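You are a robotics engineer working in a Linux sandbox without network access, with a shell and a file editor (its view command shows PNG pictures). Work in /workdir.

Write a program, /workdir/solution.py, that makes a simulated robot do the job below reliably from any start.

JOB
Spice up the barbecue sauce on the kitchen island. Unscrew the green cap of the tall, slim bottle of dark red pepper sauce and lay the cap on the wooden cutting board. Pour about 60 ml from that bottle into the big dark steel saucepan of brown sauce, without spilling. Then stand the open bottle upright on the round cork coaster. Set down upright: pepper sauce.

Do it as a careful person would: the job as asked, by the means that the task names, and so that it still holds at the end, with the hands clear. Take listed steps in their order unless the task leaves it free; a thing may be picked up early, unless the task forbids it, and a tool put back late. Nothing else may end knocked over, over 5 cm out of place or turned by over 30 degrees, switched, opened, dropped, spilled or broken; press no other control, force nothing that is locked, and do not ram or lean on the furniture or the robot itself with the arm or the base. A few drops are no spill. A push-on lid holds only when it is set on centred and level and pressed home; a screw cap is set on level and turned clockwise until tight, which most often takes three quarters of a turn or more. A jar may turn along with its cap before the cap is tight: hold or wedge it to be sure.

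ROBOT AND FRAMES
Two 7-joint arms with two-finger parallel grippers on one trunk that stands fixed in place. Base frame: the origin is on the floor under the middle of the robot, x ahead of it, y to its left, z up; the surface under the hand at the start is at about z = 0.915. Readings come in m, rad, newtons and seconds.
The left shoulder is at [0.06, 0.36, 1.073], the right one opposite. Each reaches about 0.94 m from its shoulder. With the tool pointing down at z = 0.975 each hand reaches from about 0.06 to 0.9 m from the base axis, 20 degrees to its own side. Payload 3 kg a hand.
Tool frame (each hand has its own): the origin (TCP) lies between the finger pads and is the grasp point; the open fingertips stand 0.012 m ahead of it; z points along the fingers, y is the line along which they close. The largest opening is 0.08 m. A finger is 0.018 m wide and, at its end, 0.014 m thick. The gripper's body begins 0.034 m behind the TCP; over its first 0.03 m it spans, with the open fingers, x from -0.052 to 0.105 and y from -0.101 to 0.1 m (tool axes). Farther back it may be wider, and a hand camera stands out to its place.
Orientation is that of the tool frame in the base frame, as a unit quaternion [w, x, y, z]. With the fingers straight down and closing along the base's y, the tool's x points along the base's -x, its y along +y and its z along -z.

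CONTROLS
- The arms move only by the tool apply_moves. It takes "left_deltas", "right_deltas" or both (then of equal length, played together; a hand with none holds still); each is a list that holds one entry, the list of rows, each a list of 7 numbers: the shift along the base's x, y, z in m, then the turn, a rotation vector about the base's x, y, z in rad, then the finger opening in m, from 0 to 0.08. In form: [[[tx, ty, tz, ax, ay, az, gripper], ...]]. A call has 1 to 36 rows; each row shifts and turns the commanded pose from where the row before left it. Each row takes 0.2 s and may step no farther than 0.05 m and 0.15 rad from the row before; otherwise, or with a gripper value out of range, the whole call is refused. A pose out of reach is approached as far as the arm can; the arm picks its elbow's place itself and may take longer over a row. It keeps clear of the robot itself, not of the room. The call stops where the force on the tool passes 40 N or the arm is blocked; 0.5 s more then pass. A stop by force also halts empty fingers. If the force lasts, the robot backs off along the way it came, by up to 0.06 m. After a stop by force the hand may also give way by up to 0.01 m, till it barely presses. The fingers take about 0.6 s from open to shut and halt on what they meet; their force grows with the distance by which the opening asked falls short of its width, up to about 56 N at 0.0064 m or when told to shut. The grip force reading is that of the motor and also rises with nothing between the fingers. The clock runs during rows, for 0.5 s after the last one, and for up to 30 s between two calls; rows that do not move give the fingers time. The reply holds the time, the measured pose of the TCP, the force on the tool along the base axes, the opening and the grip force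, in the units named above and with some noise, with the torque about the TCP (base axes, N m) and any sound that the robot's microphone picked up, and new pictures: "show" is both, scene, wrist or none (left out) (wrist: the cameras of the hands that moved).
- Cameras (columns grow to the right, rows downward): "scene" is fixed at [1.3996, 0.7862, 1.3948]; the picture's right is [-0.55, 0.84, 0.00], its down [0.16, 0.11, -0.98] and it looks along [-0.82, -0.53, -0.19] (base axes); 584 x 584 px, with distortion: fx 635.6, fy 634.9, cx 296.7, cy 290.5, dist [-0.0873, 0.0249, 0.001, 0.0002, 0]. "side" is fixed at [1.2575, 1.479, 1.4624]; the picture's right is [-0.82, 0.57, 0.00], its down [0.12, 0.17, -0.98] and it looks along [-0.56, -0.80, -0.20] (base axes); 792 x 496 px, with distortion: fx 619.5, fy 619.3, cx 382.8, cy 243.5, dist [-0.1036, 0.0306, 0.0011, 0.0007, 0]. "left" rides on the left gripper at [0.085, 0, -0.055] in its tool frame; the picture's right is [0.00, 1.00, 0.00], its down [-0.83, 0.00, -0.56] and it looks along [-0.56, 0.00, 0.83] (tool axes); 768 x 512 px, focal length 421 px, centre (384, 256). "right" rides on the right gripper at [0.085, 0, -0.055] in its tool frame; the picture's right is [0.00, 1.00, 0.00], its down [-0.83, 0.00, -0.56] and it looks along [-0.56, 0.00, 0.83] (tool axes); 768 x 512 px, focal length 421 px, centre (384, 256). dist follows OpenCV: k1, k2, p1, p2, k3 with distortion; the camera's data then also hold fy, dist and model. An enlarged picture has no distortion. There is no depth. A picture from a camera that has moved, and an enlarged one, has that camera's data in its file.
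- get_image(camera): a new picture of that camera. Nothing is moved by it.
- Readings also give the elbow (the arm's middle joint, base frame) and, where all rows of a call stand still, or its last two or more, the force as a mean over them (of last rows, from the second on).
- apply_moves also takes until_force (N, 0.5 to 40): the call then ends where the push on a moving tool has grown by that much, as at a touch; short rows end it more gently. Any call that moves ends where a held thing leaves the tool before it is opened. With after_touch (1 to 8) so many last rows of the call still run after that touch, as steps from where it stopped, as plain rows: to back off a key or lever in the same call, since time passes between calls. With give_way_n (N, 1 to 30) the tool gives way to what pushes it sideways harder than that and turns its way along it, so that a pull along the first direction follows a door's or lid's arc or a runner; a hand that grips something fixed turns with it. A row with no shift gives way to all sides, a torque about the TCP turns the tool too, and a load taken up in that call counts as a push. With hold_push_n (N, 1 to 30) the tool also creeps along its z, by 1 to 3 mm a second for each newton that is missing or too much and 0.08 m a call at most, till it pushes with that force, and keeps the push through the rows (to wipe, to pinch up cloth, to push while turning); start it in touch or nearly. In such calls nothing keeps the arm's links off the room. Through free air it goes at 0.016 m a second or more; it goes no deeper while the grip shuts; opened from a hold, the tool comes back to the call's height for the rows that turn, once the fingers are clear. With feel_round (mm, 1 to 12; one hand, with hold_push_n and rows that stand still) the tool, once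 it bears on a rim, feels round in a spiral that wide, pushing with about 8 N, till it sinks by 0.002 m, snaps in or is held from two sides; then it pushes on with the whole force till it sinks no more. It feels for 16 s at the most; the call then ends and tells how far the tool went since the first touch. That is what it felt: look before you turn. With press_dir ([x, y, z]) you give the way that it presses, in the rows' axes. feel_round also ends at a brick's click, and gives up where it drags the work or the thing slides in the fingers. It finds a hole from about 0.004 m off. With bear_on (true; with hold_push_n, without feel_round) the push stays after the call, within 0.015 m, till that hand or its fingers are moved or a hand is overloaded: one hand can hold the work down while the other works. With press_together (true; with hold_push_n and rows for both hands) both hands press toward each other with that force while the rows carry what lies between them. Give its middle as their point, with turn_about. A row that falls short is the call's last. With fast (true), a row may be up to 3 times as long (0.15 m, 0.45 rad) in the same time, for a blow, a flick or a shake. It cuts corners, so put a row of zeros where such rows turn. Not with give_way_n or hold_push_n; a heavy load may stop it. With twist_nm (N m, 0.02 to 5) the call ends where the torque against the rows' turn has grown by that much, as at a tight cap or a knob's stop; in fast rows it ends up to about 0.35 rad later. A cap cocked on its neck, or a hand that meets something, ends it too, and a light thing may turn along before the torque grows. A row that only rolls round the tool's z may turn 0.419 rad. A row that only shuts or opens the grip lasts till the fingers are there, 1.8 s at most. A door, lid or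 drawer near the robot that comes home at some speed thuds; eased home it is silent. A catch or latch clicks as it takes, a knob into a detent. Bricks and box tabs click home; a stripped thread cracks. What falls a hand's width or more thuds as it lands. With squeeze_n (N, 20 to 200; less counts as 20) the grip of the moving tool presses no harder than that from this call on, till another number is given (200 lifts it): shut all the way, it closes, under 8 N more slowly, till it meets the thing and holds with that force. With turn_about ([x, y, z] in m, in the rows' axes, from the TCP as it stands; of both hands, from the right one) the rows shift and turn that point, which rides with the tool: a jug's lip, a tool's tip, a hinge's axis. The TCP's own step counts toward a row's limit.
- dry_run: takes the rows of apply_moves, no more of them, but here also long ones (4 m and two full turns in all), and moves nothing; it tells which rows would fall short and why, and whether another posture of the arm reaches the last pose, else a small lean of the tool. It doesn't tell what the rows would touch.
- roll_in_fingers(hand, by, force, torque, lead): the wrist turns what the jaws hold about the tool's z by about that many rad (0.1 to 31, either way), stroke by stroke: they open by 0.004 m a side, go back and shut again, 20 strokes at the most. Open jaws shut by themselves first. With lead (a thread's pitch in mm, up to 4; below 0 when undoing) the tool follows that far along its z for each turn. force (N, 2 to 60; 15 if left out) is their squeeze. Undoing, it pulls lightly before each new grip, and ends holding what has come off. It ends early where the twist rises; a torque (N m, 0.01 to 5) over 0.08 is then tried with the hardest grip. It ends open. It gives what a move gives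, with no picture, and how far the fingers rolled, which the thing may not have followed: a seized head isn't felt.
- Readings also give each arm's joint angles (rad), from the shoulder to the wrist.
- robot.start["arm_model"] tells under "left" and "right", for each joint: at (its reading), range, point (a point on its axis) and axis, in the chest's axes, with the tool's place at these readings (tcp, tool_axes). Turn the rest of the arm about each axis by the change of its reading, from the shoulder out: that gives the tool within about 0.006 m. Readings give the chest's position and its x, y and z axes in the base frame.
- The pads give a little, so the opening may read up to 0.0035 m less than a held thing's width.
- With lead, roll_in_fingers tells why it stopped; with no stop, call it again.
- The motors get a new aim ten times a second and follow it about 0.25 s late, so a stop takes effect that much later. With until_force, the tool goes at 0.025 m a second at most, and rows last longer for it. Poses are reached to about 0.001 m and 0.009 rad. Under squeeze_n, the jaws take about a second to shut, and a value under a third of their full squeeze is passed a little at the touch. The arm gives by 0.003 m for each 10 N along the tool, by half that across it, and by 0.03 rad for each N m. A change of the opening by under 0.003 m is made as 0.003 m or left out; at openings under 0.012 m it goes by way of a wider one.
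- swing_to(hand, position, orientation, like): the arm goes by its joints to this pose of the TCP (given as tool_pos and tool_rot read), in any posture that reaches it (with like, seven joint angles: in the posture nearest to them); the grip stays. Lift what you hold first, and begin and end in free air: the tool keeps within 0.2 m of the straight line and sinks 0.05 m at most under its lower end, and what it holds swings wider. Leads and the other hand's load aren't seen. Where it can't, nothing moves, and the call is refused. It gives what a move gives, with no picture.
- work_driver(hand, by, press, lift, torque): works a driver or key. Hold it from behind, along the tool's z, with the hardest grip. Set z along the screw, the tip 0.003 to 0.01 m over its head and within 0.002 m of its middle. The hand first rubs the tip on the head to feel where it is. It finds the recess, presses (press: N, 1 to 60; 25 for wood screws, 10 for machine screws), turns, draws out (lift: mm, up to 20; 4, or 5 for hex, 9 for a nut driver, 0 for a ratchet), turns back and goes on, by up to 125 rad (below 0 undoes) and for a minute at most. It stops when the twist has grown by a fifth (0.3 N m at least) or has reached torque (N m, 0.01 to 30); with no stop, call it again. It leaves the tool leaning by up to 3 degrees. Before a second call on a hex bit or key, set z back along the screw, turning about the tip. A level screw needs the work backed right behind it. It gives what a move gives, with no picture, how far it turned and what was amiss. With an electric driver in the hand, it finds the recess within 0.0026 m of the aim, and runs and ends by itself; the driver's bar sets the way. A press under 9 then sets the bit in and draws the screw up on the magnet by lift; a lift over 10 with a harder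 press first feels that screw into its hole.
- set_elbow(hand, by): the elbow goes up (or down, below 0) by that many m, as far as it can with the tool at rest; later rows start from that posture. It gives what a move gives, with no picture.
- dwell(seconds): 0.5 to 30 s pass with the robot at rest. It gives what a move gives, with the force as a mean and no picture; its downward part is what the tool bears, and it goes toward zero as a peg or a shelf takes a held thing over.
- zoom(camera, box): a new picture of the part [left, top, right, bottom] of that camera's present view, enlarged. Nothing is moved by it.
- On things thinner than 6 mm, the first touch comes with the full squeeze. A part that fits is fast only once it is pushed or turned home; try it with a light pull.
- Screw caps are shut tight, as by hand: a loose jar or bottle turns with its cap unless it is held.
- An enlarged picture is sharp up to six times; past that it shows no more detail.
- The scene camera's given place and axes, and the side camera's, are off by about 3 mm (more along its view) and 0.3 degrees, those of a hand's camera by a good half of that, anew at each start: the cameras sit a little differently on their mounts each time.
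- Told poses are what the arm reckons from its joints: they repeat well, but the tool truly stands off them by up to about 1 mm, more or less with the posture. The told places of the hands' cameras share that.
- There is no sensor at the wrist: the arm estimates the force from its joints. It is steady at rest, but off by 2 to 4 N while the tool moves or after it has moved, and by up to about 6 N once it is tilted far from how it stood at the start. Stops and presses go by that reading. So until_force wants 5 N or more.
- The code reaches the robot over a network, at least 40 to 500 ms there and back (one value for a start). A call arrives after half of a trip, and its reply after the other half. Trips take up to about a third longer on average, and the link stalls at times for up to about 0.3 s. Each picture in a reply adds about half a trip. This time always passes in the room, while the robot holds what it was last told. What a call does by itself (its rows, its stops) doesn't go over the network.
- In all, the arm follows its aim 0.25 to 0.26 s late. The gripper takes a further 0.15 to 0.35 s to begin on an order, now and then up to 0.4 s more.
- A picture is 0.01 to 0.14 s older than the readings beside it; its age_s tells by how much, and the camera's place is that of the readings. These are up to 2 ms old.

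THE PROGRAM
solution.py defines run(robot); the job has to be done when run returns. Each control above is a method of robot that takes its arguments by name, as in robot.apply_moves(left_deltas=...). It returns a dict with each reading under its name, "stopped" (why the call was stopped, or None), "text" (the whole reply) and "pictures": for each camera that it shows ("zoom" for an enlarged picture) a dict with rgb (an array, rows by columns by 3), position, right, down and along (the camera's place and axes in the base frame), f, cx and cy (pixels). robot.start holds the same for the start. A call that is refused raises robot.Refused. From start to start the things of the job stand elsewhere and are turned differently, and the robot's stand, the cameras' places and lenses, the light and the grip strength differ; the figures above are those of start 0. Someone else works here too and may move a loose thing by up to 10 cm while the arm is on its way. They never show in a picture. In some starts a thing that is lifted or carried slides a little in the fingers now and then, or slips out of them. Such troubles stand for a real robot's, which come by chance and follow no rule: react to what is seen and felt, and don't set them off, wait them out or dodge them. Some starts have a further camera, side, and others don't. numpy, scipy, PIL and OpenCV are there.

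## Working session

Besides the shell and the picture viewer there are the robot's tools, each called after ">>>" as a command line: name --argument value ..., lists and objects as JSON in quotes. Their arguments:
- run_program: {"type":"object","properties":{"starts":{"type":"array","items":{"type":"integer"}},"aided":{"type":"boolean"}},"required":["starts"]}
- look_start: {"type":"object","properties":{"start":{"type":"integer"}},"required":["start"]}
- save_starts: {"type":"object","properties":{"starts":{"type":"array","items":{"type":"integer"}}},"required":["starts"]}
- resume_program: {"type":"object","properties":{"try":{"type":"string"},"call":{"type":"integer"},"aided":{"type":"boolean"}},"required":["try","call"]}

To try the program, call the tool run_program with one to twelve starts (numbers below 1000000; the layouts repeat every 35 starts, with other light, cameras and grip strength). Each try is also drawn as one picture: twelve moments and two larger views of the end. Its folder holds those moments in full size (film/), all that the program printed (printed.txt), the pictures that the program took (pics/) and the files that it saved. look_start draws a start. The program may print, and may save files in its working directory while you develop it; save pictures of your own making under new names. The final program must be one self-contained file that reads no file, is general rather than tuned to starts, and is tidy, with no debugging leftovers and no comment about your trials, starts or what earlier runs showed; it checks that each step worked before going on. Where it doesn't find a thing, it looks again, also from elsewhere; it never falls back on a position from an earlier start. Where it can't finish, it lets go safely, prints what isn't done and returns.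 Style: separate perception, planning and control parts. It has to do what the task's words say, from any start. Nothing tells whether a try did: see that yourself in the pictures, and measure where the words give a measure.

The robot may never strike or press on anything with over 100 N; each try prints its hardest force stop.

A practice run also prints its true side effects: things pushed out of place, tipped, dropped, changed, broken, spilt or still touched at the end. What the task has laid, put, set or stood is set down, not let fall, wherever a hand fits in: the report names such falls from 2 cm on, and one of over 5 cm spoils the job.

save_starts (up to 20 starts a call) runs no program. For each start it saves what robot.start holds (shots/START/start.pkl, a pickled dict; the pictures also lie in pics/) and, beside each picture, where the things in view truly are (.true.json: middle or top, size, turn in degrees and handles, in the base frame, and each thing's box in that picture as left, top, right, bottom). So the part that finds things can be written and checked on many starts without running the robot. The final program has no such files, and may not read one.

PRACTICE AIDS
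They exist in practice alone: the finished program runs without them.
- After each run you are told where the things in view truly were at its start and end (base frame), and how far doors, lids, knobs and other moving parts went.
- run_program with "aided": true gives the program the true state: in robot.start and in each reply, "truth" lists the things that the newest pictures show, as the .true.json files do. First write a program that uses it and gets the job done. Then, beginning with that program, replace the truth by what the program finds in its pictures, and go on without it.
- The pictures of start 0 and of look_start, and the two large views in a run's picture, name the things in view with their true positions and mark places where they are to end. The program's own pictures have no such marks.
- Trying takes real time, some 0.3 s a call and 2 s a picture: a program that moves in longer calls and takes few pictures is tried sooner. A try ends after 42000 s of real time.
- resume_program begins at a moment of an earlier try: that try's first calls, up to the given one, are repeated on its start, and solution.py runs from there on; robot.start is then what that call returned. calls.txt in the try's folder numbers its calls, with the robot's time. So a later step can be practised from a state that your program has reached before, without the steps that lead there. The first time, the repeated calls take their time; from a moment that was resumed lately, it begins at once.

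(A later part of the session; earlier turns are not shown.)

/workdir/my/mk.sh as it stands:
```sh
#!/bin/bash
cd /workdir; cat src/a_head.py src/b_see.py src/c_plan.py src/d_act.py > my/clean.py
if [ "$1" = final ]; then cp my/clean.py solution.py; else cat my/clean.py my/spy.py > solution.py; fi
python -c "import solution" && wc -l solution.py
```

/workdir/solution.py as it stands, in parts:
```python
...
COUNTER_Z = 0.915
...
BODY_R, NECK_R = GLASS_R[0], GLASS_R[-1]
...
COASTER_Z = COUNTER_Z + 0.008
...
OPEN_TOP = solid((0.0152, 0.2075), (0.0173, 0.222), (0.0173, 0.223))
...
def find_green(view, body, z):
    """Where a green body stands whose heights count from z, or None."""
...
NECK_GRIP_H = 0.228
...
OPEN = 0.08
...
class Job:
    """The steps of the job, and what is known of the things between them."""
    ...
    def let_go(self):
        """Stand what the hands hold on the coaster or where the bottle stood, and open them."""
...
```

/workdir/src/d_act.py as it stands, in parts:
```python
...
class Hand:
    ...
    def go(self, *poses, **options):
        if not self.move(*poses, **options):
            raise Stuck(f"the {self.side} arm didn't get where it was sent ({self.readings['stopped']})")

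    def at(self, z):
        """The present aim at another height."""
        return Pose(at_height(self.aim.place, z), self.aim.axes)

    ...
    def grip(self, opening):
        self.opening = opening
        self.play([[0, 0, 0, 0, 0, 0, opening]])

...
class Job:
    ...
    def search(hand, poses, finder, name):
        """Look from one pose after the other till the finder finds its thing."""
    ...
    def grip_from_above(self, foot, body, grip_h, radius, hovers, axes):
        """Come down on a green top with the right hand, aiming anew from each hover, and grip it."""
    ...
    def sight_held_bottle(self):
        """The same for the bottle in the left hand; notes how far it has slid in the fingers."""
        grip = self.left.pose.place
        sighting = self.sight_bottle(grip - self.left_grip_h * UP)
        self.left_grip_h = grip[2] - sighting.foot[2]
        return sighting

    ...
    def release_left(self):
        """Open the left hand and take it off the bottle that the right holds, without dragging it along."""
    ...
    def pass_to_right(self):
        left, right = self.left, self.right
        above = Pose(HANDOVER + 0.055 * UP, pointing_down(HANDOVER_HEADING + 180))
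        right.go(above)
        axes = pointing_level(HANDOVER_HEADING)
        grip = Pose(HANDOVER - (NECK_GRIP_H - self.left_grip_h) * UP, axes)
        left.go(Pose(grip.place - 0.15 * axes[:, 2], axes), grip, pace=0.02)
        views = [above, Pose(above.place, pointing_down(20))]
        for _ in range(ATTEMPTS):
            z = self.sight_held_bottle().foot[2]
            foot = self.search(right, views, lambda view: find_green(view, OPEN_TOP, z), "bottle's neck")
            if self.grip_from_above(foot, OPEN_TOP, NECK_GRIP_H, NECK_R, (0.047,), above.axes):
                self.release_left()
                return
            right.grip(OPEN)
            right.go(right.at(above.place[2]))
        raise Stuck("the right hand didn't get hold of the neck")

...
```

```bash
cd /workdir
grep -E '^#(1[0-9]|2[0-9]|3[0-9]|4[0-9]|5[0-5]) ' runs/014_start4144/log.txt | sed -E 's/q\[[^]]*\]//; s/F\[[^]]*\]//' | cut -c1-120
cat > my/probe_letgo.py <<'E'

def _run(robot):
    job = Job(robot)
    for h in (job.left, job.right): h.opening = 0 if robot.start[h.side + '_finger_force'] > 10 else OPEN
    job.coaster = np.array([.3375, -.3358, COASTER_Z]); job.home = np.array([.264, -.182, COUNTER_Z]); job.cap_is_off = CAP_OFF
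    job.let_go()
E
my/mk.sh; (echo "CAP_OFF=True"; cat my/probe_letgo.py) >> solution.py
```

```text
#10   22.8 lift_bottle apply r p[0.3304, -0.1201, 1.4003]   w0.0801 g0.0 
#12   25.0 lift_bottle.grip_from_above apply r p[0.2619, -0.1843, 1.2549]   w0.0801 g0.0 
#14   26.2 lift_bottle.grip_from_above apply r p[0.2621, -0.1827, 1.1994]   w0.0801 g0.0 
#16   29.2 lift_bottle.grip_from_above apply r p[0.2629, -0.1829, 1.1446]   w0.0801 g0.0 
#18   30.8 lift_bottle.grip_from_above apply r p[0.263, -0.1828, 1.1448]   w0.0338 g44.3 
#19   33.5 lift_bottle apply r p[0.263, -0.1832, 1.28]   w0.0338 g44.0 
#20   37.3 pass_to_left apply r p[0.38, -0.0496, 1.4001]   w0.0338 g44.1 
#21   39.3 pass_to_left apply l p[0.4006, 0.0051, 1.285]   w0.0801 g0.1 
#23   40.4 pass_to_left apply l p[0.3978, -0.0045, 1.2752]   w0.0801 g0.1 
#24   42.9 pass_to_left apply l p[0.381, -0.049, 1.2754]   w0.0801 g0.0 
#25   44.6 pass_to_left apply l p[0.3815, -0.0493, 1.2759]   w0.0575 g43.6 
#26   46.0 pass_to_left apply r p[0.3806, -0.0494, 1.3994]   w0.0801 g0.1 
#28   47.2 unscrew_cap apply r p[0.3808, -0.0498, 1.4104]   w0.0801 g0.1 
#29   71.2 unscrew_cap roll_ r p[0.3821, -0.0491, 1.4191]   w0.0337 g44.4 it has come off its thread and is still held f
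#30   72.0 unscrew_cap apply r p[0.3821, -0.0491, 1.4191]   w0.0337 g44.0 
#31   74.0 unscrew_cap apply r p[0.382, -0.0496, 1.4537]   w0.0337 g43.6 
#32   80.8 unscrew_cap apply l p[0.5611, 0.4499, 1.2706]   w0.0571 g43.1 
#33   88.2 unscrew_cap apply r p[0.3802, -0.0498, 1.3991]   w0.0337 g44.1 
#34   90.8 lay_cap apply r p[0.3277, 0.1101, 1.3292]   w0.0337 g44.1 
#36   93.8 lay_cap apply r p[0.3264, 0.1631, 1.1067]   w0.0337 g44.4 
#38   95.6 lay_cap apply r p[0.3259, 0.1629, 0.9737]   w0.0337 g43.7 
#39   98.2 lay_cap apply r p[0.3263, 0.1633, 0.9521]   w0.0337 g44.0 stopped in row 10 (right hand): the force on the to
#40   99.4 lay_cap apply r p[0.3264, 0.1634, 0.952]   w0.0547 g0.0 
#41  101.2 lay_cap apply r p[0.3264, 0.1627, 1.1074]   w0.0547 g0.1 
#42  102.4 lay_cap apply r p[0.3264, 0.1629, 1.1074]   w0.0797 g0.0 
#44  104.9 lay_cap apply r p[0.3312, 0.1068, 1.33]   w0.0797 g0.1 
#45  106.2 pour.look_for_pan apply r p[0.296, 0.0801, 1.33]   w0.0797 g0.1 
#47  107.9 pour apply l p[0.5958, 0.3884, 1.2404]   w0.0571 g42.8 
#48  110.5 pour.gauge dwell l p[0.596, 0.3885, 1.2402]   w0.0571 g42.7 
#50  111.6 pour.pour_portion.look_for_pan apply r p[0.2954, 0.0806, 1.33]   w0.0797 g0.1 
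#52  115.4 pour.pour_portion apply l p[0.5951, 0.3882, 1.1535]   w0.0564 g39.9 
#54  122.3 pour.pour_portion apply l p[0.5953, 0.388, 1.1513]   w0.0564 g39.9 
#55  125.7 pour.pour_portion apply l p[0.5956, 0.3877, 1.2409]   w0.0564 g39.9 
1007 solution.py
```

>>> resume_program --try "014_start4144" --call 34 --aided true

```text
start 4144: the program ran to its end; ended at 185 s after 33 calls; force stops 0; side effects: none; picture: runs/021_start4144/film.png
truly, at the start (base frame, m): pepper sauce bottle middle [0.264, -0.182, 1.041], turned 104.0 degrees; wooden cutting board middle [0.438, 0.299, 0.926], turned 90.0 degrees; steel saucepan middle [0.353, 0.333, 1.011], turned -169.0 degrees; cork coaster middle [0.339, -0.333, 0.919], turned -16.0 degrees; lid middle [0.363, -0.037, 1.127], turned 94.0 degrees; banded bunch of collard greens middle [0.413, -0.539, 1.115], turned 90.0 degrees; lid middle [0.264, -0.182, 1.156], turned 104.0 degrees; whiskey bottle middle [0.363, -0.037, 1.025], turned 94.0 degrees; cookbook middle [0.488, -0.363, 1.052], turned 93.0 degrees; first chapters of the cookbook middle [0.496, -0.362, 1.046], turned to 0.0 degrees (shut 0.0, open 165.0); cookbook cover middle [0.501, -0.361, 1.047], turned to 0.0 degrees (shut 0.0, open 175.0); glass measuring jug middle [0.411, -0.16, 0.978], turned 95.0 degrees; tomato middle [0.541, 0.121, 0.97]; empty ramekin middle [0.532, -0.004, 0.941], turned 90.0 degrees; wooden spoon middle [0.426, 0.143, 0.944], turned -157.0 degrees; pig-shaped vase middle [0.387, -0.56, 1.03], turned 128.0 degrees
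truly, at the end (base frame, m): pepper sauce bottle middle [0.339, -0.337, 1.049], turned 8.0 degrees; wooden cutting board middle [0.438, 0.299, 0.926], turned 90.0 degrees; steel saucepan middle [0.353, 0.333, 1.011], turned -169.0 degrees; cork coaster middle [0.339, -0.333, 0.919], turned -16.0 degrees; banded bunch of collard greens middle [0.413, -0.539, 1.115], turned 90.0 degrees; cookbook middle [0.488, -0.363, 1.052], turned 93.0 degrees; first chapters of the cookbook middle [0.496, -0.362, 1.046], turned to 0.0 degrees (shut 0.0, open 165.0); cookbook cover middle [0.501, -0.361, 1.047], turned to 0.0 degrees (shut 0.0, open 175.0); lid middle [0.363, -0.037, 1.127], turned 94.0 degrees; red spatula middle [0.478, 0.49, 0.944], turned 180.0 degrees; pig-shaped vase middle [0.387, -0.56, 1.03], turned 128.0 degrees; teaspoon middle [0.641, 0.307, 0.955], turned -124.0 degrees; glass measuring jug middle [0.411, -0.16, 0.978], turned 95.0 degrees; mustard ramekin middle [0.656, 0.327, 0.941], turned 90.0 degrees; lid middle [0.264, -0.182, 0.93], turned -77.0 degrees; whiskey bottle middle [0.363, -0.037, 1.025], turned 94.0 degrees
truly, parts that move: first chapters of the cookbook turns from 0 (shut) to 165 (open) degrees: 0 at the start, 0 to 0 on the way, 0 at the end; cookbook cover turns from 0 (shut) to 175 (open) degrees: 0 at the start, 0 to 0 on the way, 0 at the end
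```

```bash
cd /workdir && sed -E 's/q\[[^]]*\]//' runs/021_start4144/log.txt | cut -c1-150 
```

```text
#1   91.7 let_go apply l p[0.5608, 0.4498, 1.27]  F[-1.6, -0.7, -3.9] w0.0571 g43.7 
#2   93.1 let_go apply l p[0.5598, 0.4506, 1.2705]  F[-2.1, 0.0, -1.2] w0.0571 g42.7 
#3   98.3 let_go.put_down apply r p[0.2645, -0.183, 1.3509]  F[0.5, -0.3, -0.4] w0.0337 g44.2 
#4  106.2 let_go.put_down apply r p[0.2644, -0.1827, 1.2426]  F[0.0, -0.6, 0.8] w0.0337 g44.0 
#5  114.0 let_go.put_down apply r p[0.2646, -0.1832, 1.1344]  F[0.2, 0.1, 0.1] w0.0337 g44.1 
#6  121.8 let_go.put_down apply r p[0.2652, -0.1825, 1.0264]  F[-0.6, -0.5, -0.6] w0.0337 g44.4 
#7  129.2 let_go.put_down apply r p[0.2645, -0.1828, 0.9302]  F[0.7, -0.6, 0.4] w0.0337 g44.0 stopped in row 34 (right hand): the force on the tool ch
#8  130.8 let_go.put_down apply r p[0.2647, -0.1827, 0.9302]  F[0.8, -1.1, -0.6] w0.0801 g0.1 
#9  133.9 let_go.put_down apply r p[0.2648, -0.1827, 1.2799]  F[-0.4, 0.0, -0.9] w0.0801 g0.0 
#10  134.7 let_go apply r p[0.2649, -0.1827, 1.2795]  F[-0.5, -0.4, -0.3] w0.0801 g0.0 
#11  137.5 let_go.pass_to_right apply r p[0.3796, -0.0502, 1.4542]  F[-0.5, -0.4, -0.4] w0.0801 g0.0 
#12  143.7 let_go.pass_to_right apply l p[0.3812, -0.0507, 1.2757]  F[-3.1, 1.2, -2.9] w0.0559 g37.3 
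   #13 pic1 left let_go.pass_to_right.sight_held_bottle.sight_bottle bottle [0.381, -0.053, 1.294] tilt 0 inhand [18. -1.  2.] cap [-346.   63.  165.]
       find_foot -> [ 0.3807 -0.0523  1.1685]
#14  144.8 let_go.pass_to_right apply r p[0.3805, -0.0498, 1.4542]  F[0.3, -1.4, 0.4] w0.0801 g0.1 
   #15 pic2 right let_go.pass_to_right bottle [0.381, -0.053, 1.294] tilt 0 inhand [  2.  -1. 160.] cap [162.  66. 525.] t0
       find_green -> [ 0.3806 -0.0571  1.1685]
#16  145.9 let_go.pass_to_right.grip_from_above apply r p[0.3808, -0.0576, 1.4434]  F[1.8, 0.3, 0.6] w0.0801 g0.1 
   #17 pic3 right let_go.pass_to_right.grip_from_above bottle [0.38, -0.053, 1.294] tilt 0 inhand [ -4.   2. 149.] cap [155.  68. 514.] t0
       find_green -> [ 0.3796 -0.0572  1.1685]
#18  148.6 let_go.pass_to_right.grip_from_above apply r p[0.3802, -0.0573, 1.396]  F[-0.5, -0.2, 0.3] w0.0801 g0.0 
   #19 pic4 right let_go.pass_to_right.grip_from_above bottle [0.38, -0.053, 1.294] tilt 0 inhand [ -4.   2. 102.] cap [156.  67. 466.] t0
       find_green -> [ 0.3801 -0.0574  1.1685]
#20  150.6 let_go.pass_to_right.grip_from_above apply r p[0.3803, -0.0573, 1.3961]  F[-1.0, -0.6, 0.2] w0.0281 g43.9 
#21  152.6 let_go.pass_to_right.release_left apply l p[0.381, -0.0508, 1.2749]  F[-3.6, -0.2, -1.5] w0.0801 g0.1 
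#22  155.0 let_go.pass_to_right.release_left apply l p[0.3963, -0.0082, 1.2748]  F[-2.9, 0.5, -2.5] w0.0801 g0.1 
#23  159.1 let_go.pass_to_right.release_left apply l p[0.561, 0.4501, 1.2686]  F[-2.8, -1.5, -1.0] w0.0801 g0.0 
#24  164.7 let_go.put_down apply r p[0.3388, -0.3356, 1.3492]  F[-0.7, -0.3, -6.9] w0.0281 g43.6 
#25  172.5 let_go.put_down apply r p[0.3382, -0.3361, 1.2414]  F[0.6, -0.9, -5.8] w0.0281 g43.9 
#26  179.5 let_go.put_down apply r p[0.3382, -0.3355, 1.1519]  F[-0.6, 0.4, -5.6] w0.0281 g43.4 stopped in row 32 (right hand): the force on the tool 
#27  181.5 let_go.put_down apply r p[0.3383, -0.3355, 1.1521]  F[-0.5, 0.9, -0.3] w0.0801 g0.0 
#28  183.1 let_go.put_down apply r p[0.3376, -0.3359, 1.2799]  F[0.5, -1.4, -0.9] w0.0801 g0.0 
#29  184.0 let_go apply l p[0.5608, 0.4495, 1.2684]  F[-2.2, -2.8, -1.9] w0.0801 g0.0 
#30  184.8 let_go apply r p[0.3377, -0.3356, 1.2794]  F[0.6, -1.3, -0.7] w0.0801 g0.1 
END bottle-coaster [  0.  -4. 130.] tilt 0 cap-board [-174. -481.    4.] tilt 0
```

```bash
cd /workdir && cat > my/neck.py <<'E'
import glob,re,sys,numpy as np
E=[]
def vec(s): return np.array([float(x) for x in re.findall(r'-?\d+\.?\d*(?:e-?\d+)?',s)])
for run in sorted(glob.glob('runs/01[234]*')):
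    L=open(run+'/log.txt').read().split('\n')
    i=[k for k,l in enumerate(L) if 'pic' in l and ' left pass_to_right' in l]
    j=[k for k,l in enumerate(L) if 'pic' in l and ' right pass_to_right' in l]
    if not i or len(j)<3: continue
    try:
        left=vec(L[i[-1]+1].split('->')[1]); r0=vec(L[j[-3]+1].split('->')[1]); r1=vec(L[j[-2]+1].split('->')[1])
        t=vec(re.search(r'bottle (\[.*?\])',L[j[-2]]).group(1)); tilt=re.search(r'tilt (\d+)',L[j[-2]]).group(1)
        u=np.array([[np.cos(np.radians(70)),np.sin(np.radians(70))],[-np.sin(np.radians(70)),np.cos(np.radians(70))]])
        e=[u@(a[:2]-t[:2])*1e3 for a in (left,r0,r1,(left+r1)/2,(left+r0)/2)]
        if tilt=='0': E.append(np.concatenate(e))
    except Exception as x: print(run,x)
E=np.array(E); np.set_printoptions(precision=1,suppress=True,linewidth=200)
print(len(E),'left r0 r1 mean1 mean0'); print(E.mean(0)); print(E.std(0)); print(abs(E).max(0))
E
python my/neck.py
```

```text
runs/012_start13 operands could not be broadcast together with shapes (4,) (3,) 
runs/012_start14 operands could not be broadcast together with shapes (4,) (3,) 
runs/012_start15 operands could not be broadcast together with shapes (4,) (3,) 
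runs/012_start18 operands could not be broadcast together with shapes (4,) (3,) 
runs/012_start19 operands could not be broadcast together with shapes (4,) (3,) 
runs/012_start20 operands could not be broadcast together with shapes (4,) (3,) 
runs/012_start21 operands could not be broadcast together with shapes (4,) (3,) 
runs/012_start8 operands could not be broadcast together with shapes (4,) (3,) 
19 left r0 r1 mean1 mean0
[ 0.9  0.6 -0.7 -0.1 -0.7 -0.   0.1  0.3  0.1  0.3]
[1.9 1.1 1.9 1.1 1.9 1.1 1.2 0.8 1.2 0.9]
[4.5 2.7 4.9 2.2 4.6 2.2 2.4 1.8 2.4 2. ]
```

```bash
cd /workdir && python - <<'E'
s=open('src/d_act.py').read()
old=s[s.index("            z = self.sight_held_bottle().foot[2]\n            foot = self.search(right, views"):s.index("                self.release_left()\n                return\n            right.grip(OPEN)\n            right.go(right.at(above")]
new='''            foot = self.sight_held_bottle().foot
            seen = self.search(right, views, lambda view: find_green(view, OPEN_TOP, foot[2]), "bottle's neck")
            if self.grip_from_above((foot + seen) / 2, OPEN_TOP, NECK_GRIP_H, NECK_R, (), above.axes):
'''
s=s.replace(old,new)
open('src/d_act.py','w').write(s)
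E
my/mk.sh; (echo "CAP_OFF=True"; cat my/probe_letgo.py) >> solution.py
```

```text
1007 solution.py
```

>>> resume_program --try "014_start4144" --call 52 --aided true

```text
start 4144: the program ran to its end; ended at 179 s after 29 calls; force stops 0; side effects: none; picture: runs/022_start4144/film.png
truly, at the start (base frame, m): pepper sauce bottle middle [0.264, -0.182, 1.041], turned 104.0 degrees; wooden cutting board middle [0.438, 0.299, 0.926], turned 90.0 degrees; steel saucepan middle [0.353, 0.333, 1.011], turned -169.0 degrees; cork coaster middle [0.339, -0.333, 0.919], turned -16.0 degrees; lid middle [0.363, -0.037, 1.127], turned 94.0 degrees; banded bunch of collard greens middle [0.413, -0.539, 1.115], turned 90.0 degrees; lid middle [0.264, -0.182, 1.156], turned 104.0 degrees; whiskey bottle middle [0.363, -0.037, 1.025], turned 94.0 degrees; cookbook middle [0.488, -0.363, 1.052], turned 93.0 degrees; first chapters of the cookbook middle [0.496, -0.362, 1.046], turned to 0.0 degrees (shut 0.0, open 165.0); cookbook cover middle [0.501, -0.361, 1.047], turned to 0.0 degrees (shut 0.0, open 175.0); glass measuring jug middle [0.411, -0.16, 0.978], turned 95.0 degrees; tomato middle [0.541, 0.121, 0.97]; empty ramekin middle [0.532, -0.004, 0.941], turned 90.0 degrees; wooden spoon middle [0.426, 0.143, 0.944], turned -157.0 degrees; pig-shaped vase middle [0.387, -0.56, 1.03], turned 128.0 degrees
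truly, at the end (base frame, m): pepper sauce bottle middle [0.337, -0.336, 1.049], turned 3.0 degrees; wooden cutting board middle [0.438, 0.299, 0.926], turned 90.0 degrees; steel saucepan middle [0.353, 0.333, 1.011], turned -169.0 degrees; cork coaster middle [0.339, -0.333, 0.919], turned -16.0 degrees; banded bunch of collard greens middle [0.413, -0.539, 1.115], turned 90.0 degrees; cookbook middle [0.488, -0.363, 1.052], turned 93.0 degrees; first chapters of the cookbook middle [0.496, -0.362, 1.046], turned to 0.0 degrees (shut 0.0, open 165.0); cookbook cover middle [0.501, -0.361, 1.047], turned to 0.0 degrees (shut 0.0, open 175.0); lid middle [0.363, -0.037, 1.127], turned 94.0 degrees; red spatula middle [0.478, 0.49, 0.944], turned 180.0 degrees; pig-shaped vase middle [0.387, -0.56, 1.03], turned 128.0 degrees; teaspoon middle [0.641, 0.307, 0.955], turned -124.0 degrees; glass measuring jug middle [0.411, -0.16, 0.978], turned 95.0 degrees; mustard ramekin middle [0.656, 0.327, 0.941], turned 90.0 degrees; whiskey bottle middle [0.363, -0.037, 1.025], turned 94.0 degrees; spice tin lid middle [0.275, -0.55, 0.921], turned 90.0 degrees
truly, parts that move: first chapters of the cookbook turns from 0 (shut) to 165 (open) degrees: 0 at the start, 0 to 0 on the way, 0 at the end; cookbook cover turns from 0 (shut) to 175 (open) degrees: 0 at the start, 0 to 0 on the way, 0 at the end
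```

```bash
cd /workdir && sed -E 's/q\[[^]]*\]//' runs/022_start4144/log.txt | cut -c1-150; sed -i 's/^CAP_OFF=True/CAP_OFF=False/' solution.py
```

```text
#1  118.2 let_go apply l p[0.5955, 0.3879, 1.27]  F[-1.5, -0.7, -3.6] w0.0571 g43.7 
#2  119.0 let_go apply r p[0.2952, 0.0814, 1.33]  F[-0.4, -0.7, 0.2] w0.0797 g0.1 
#3  121.2 let_go.pass_to_right apply r p[0.3805, -0.0508, 1.4549]  F[-0.1, -0.2, -0.7] w0.0797 g0.0 
#4  126.8 let_go.pass_to_right apply l p[0.379, -0.0501, 1.2766]  F[-2.9, 0.8, -2.4] w0.057 g41.7 
   #5 pic1 left let_go.pass_to_right.sight_held_bottle.sight_bottle bottle [0.379, -0.05, 1.295] tilt 0 inhand [18. -0. -0.] cap [-324.  124. -182.] t
       find_foot -> [ 0.3788 -0.0485  1.1699]
#6  127.9 let_go.pass_to_right apply r p[0.3797, -0.0511, 1.4552]  F[1.5, -0.3, -0.8] w0.0797 g0.0 
   #7 pic2 right let_go.pass_to_right bottle [0.379, -0.05, 1.295] tilt 0 inhand [  0.   1. 160.] cap [-179.  125.  504.] t0
       find_green -> [ 0.3786 -0.0538  1.1699]
#8  131.0 let_go.pass_to_right.grip_from_above apply r p[0.3786, -0.052, 1.3981]  F[0.1, -0.4, -0.3] w0.0797 g0.1 
   #9 pic3 right let_go.pass_to_right.grip_from_above bottle [0.379, -0.05, 1.295] tilt 0 inhand [ -1.   1. 103.] cap [-181.  124.  447.] t0
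       find_green -> [ 0.3784 -0.0538  1.1698]
#10  132.6 let_go.pass_to_right.grip_from_above apply r p[0.3789, -0.0522, 1.3976]  F[0.9, -0.7, -1.0] w0.0287 g44.2 
#11  133.8 let_go.pass_to_right.release_left apply l p[0.3754, -0.0504, 1.277]  F[-13.6, 5.3, -7.4] w0.0785 g0.1 
#12  135.1 let_go.pass_to_right.release_left apply l p[0.376, -0.0469, 1.276]  F[-3.2, 1.8, -6.7] w0.0797 g0.0 stopped in row 3 (left hand): the force
#13  135.9 let_go.pass_to_right.release_left apply r p[0.3808, -0.0526, 1.3981]  F[8.7, -2.8, 0.0] w0.0286 g44.1 
#14  139.5 let_go.pass_to_right.release_left apply l p[0.3755, -0.0503, 1.2774]  F[-13.6, 7.0, -7.8] w0.0784 g0.0 
#15  140.8 let_go.pass_to_right.release_left apply l p[0.3758, -0.0469, 1.2761]  F[-2.3, 2.8, -7.5] w0.0797 g0.1 stopped in row 3 (left hand): the for
#16  141.6 let_go.pass_to_right.release_left apply r p[0.3807, -0.0525, 1.3976]  F[7.5, -3.7, -4.6] w0.0286 g43.6 
#17  146.4 let_go.pass_to_right.release_left apply l p[0.38, -0.0504, 1.2754]  F[-1.1, 0.3, -0.3] w0.0799 g0.1 
#18  148.9 let_go.pass_to_right.release_left apply l p[0.3955, -0.0072, 1.2757]  F[-1.4, 0.8, -1.9] w0.0799 g0.1 
#19  152.9 let_go.pass_to_right.release_left apply l p[0.56, 0.4504, 1.2695]  F[-3.3, -0.4, -1.4] w0.0799 g0.1 
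#20  158.6 let_go.put_down apply r p[0.337, -0.336, 1.3511]  F[0.0, -0.4, -6.2] w0.0286 g44.9 
#21  166.4 let_go.put_down apply r p[0.3369, -0.3358, 1.243]  F[0.7, -0.8, -7.3] w0.0286 g44.4 
#22  173.5 let_go.put_down apply r p[0.3368, -0.3359, 1.1519]  F[0.3, -1.2, -6.7] w0.0286 g43.7 stopped in row 33 (right hand): the force on the tool 
#23  175.1 let_go.put_down apply r p[0.3369, -0.3358, 1.1522]  F[0.3, -1.3, -0.8] w0.0801 g0.0 
#24  176.8 let_go.put_down apply r p[0.3367, -0.3355, 1.2801]  F[0.6, -1.3, -1.2] w0.0801 g0.1 
#25  177.6 let_go apply l p[0.5601, 0.4498, 1.2693]  F[-1.3, 0.2, -1.9] w0.0799 g0.1 
#26  178.4 let_go apply r p[0.3368, -0.3353, 1.2796]  F[0.6, -1.4, -0.8] w0.0801 g0.1 
END bottle-coaster [ -2.  -3. 130.] tilt 0 cap-board [-112. -136.   26.] tilt 0
```

>>> resume_program --try "014_start4144" --call 28 --aided true

```text
start 4144: the program crashed; ended at 58 s after 5 calls; force stops 1, the hardest at 49 N; side effects: pepper sauce/cap is still touched; picture: runs/023_start4144/film.png
truly, at the start (base frame, m): pepper sauce bottle middle [0.264, -0.182, 1.041], turned 104.0 degrees; wooden cutting board middle [0.438, 0.299, 0.926], turned 90.0 degrees; steel saucepan middle [0.353, 0.333, 1.011], turned -169.0 degrees; cork coaster middle [0.339, -0.333, 0.919], turned -16.0 degrees; lid middle [0.363, -0.037, 1.127], turned 94.0 degrees; banded bunch of collard greens middle [0.413, -0.539, 1.115], turned 90.0 degrees; lid middle [0.264, -0.182, 1.156], turned 104.0 degrees; whiskey bottle middle [0.363, -0.037, 1.025], turned 94.0 degrees; cookbook middle [0.488, -0.363, 1.052], turned 93.0 degrees; first chapters of the cookbook middle [0.496, -0.362, 1.046], turned to 0.0 degrees (shut 0.0, open 165.0); cookbook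 cover middle [0.501, -0.361, 1.047], turned to 0.0 degrees (shut 0.0, open 175.0); glass measuring jug middle [0.411, -0.16, 0.978], turned 95.0 degrees; tomato middle [0.541, 0.121, 0.97]; empty ramekin middle [0.532, -0.004, 0.941], turned 90.0 degrees; wooden spoon middle [0.426, 0.143, 0.944], turned -157.0 degrees; pig-shaped vase middle [0.387, -0.56, 1.03], turned 128.0 degrees
truly, at the end (base frame, m): pepper sauce bottle middle [0.381, -0.049, 1.265], turned 103.0 degrees; wooden cutting board middle [0.438, 0.299, 0.926], turned 90.0 degrees; steel saucepan middle [0.353, 0.333, 1.011], turned -169.0 degrees; cork coaster middle [0.339, -0.333, 0.919], turned -16.0 degrees; lid middle [0.38, -0.05, 1.38], turned 103.0 degrees; lid middle [0.363, -0.037, 1.127], turned 94.0 degrees; red spatula middle [0.478, 0.49, 0.944], turned 180.0 degrees; teaspoon middle [0.641, 0.307, 0.955], turned -124.0 degrees; mustard ramekin middle [0.656, 0.327, 0.941], turned 90.0 degrees; whiskey bottle middle [0.363, -0.037, 1.025], turned 94.0 degrees; glass measuring jug middle [0.411, -0.16, 0.978], turned 95.0 degrees; tomato middle [0.541, 0.121, 0.97]; paper towel roll middle [0.51, 0.606, 0.855], turned 90.0 degrees
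truly, parts that move: first chapters of the cookbook turns from 0 (shut) to 165 (open) degrees: 0 at the start, 0 to 0 on the way, 0 at the end; cookbook cover turns from 0 (shut) to 175 (open) degrees: 0 at the start, 0 to 0 on the way, 0 at the end
Traceback (most recent call last):
  File "solution.py", line 1003, in run
    spy = _Spy(robot); _run(spy)
                       ~~~~^^^^^
  File "solution.py", line 1014, in _run
    job.let_go()
    ~~~~~~~~~~^^
  File "solution.py", line 928, in let_go
    self.put_down(self.home, pointing_down(), CARRY_GRIP_H)
    ~~~~~~~~~~~~~^^^^^^^^^^^^^^^^^^^^^^^^^^^^^^^^^^^^^^^^^^
  File "solution.py", line 903, in put_down
    right.go(*reversed(way_down(right.aim.place, right.aim.axes)), *way_down(place, axes), pace=0.02)
    ~~~~~~~~^^^^^^^^^^^^^^^^^^^^^^^^^^^^^^^^^^^^^^^^^^^^^^^^^^^^^^^^^^^^^^^^^^^^^^^^^^^^^^^^^^^^^^^^^
  File "solution.py", line 615, in go
    raise Stuck(f"the {self.side} arm didn't get where it was sent ({self.readings['stopped']})")
<run_path>.Stuck: the right arm didn't get where it was sent (stopped in row 5 (right hand): the force on the tool passed its limit at 49 N (the readings are from after the stop); the commanded pose is now the measured one)
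```

```bash
cd /workdir && sed -E 's/q\[[^]]*\]//' runs/023_start4144/log.txt | cut -c1-190 | head -8; ls runs/023_start4144/film
```

```text
#1   48.6 let_go apply r p[0.3806, -0.05, 1.4102]  F[-0.3, -0.7, -1.1] w0.0338 g44.2 
#2   49.8 let_go.release_left apply l p[0.3815, -0.0492, 1.276]  F[-1.1, 2.0, -2.2] w0.0801 g0.0 
#3   52.2 let_go.release_left apply l p[0.3965, -0.0068, 1.2757]  F[-1.7, -0.4, -2.5] w0.0801 g0.0 
#4   56.2 let_go.release_left apply l p[0.5603, 0.4492, 1.2704]  F[-1.3, -1.2, -2.7] w0.0801 g0.1 
#5   57.8 let_go.put_down apply r p[0.3787, -0.0504, 1.3804]  F[0.9, -0.1, 0.6] w0.0337 g44.0 stopped in row 5 (right hand): the force on the tool passed its limit at 49 N (the readings are 
Traceback (most recent call last):
  File "solution.py", line 1003, in run
    spy = _Spy(robot); _run(spy)
00_0s.png
01_8s.png
02_16s.png
03_16s.png
04_22s.png
05_29s.png
06_37s.png
07_43s.png
08_49s.png
09_49s.png
10_56s.png
11_58s.png
```

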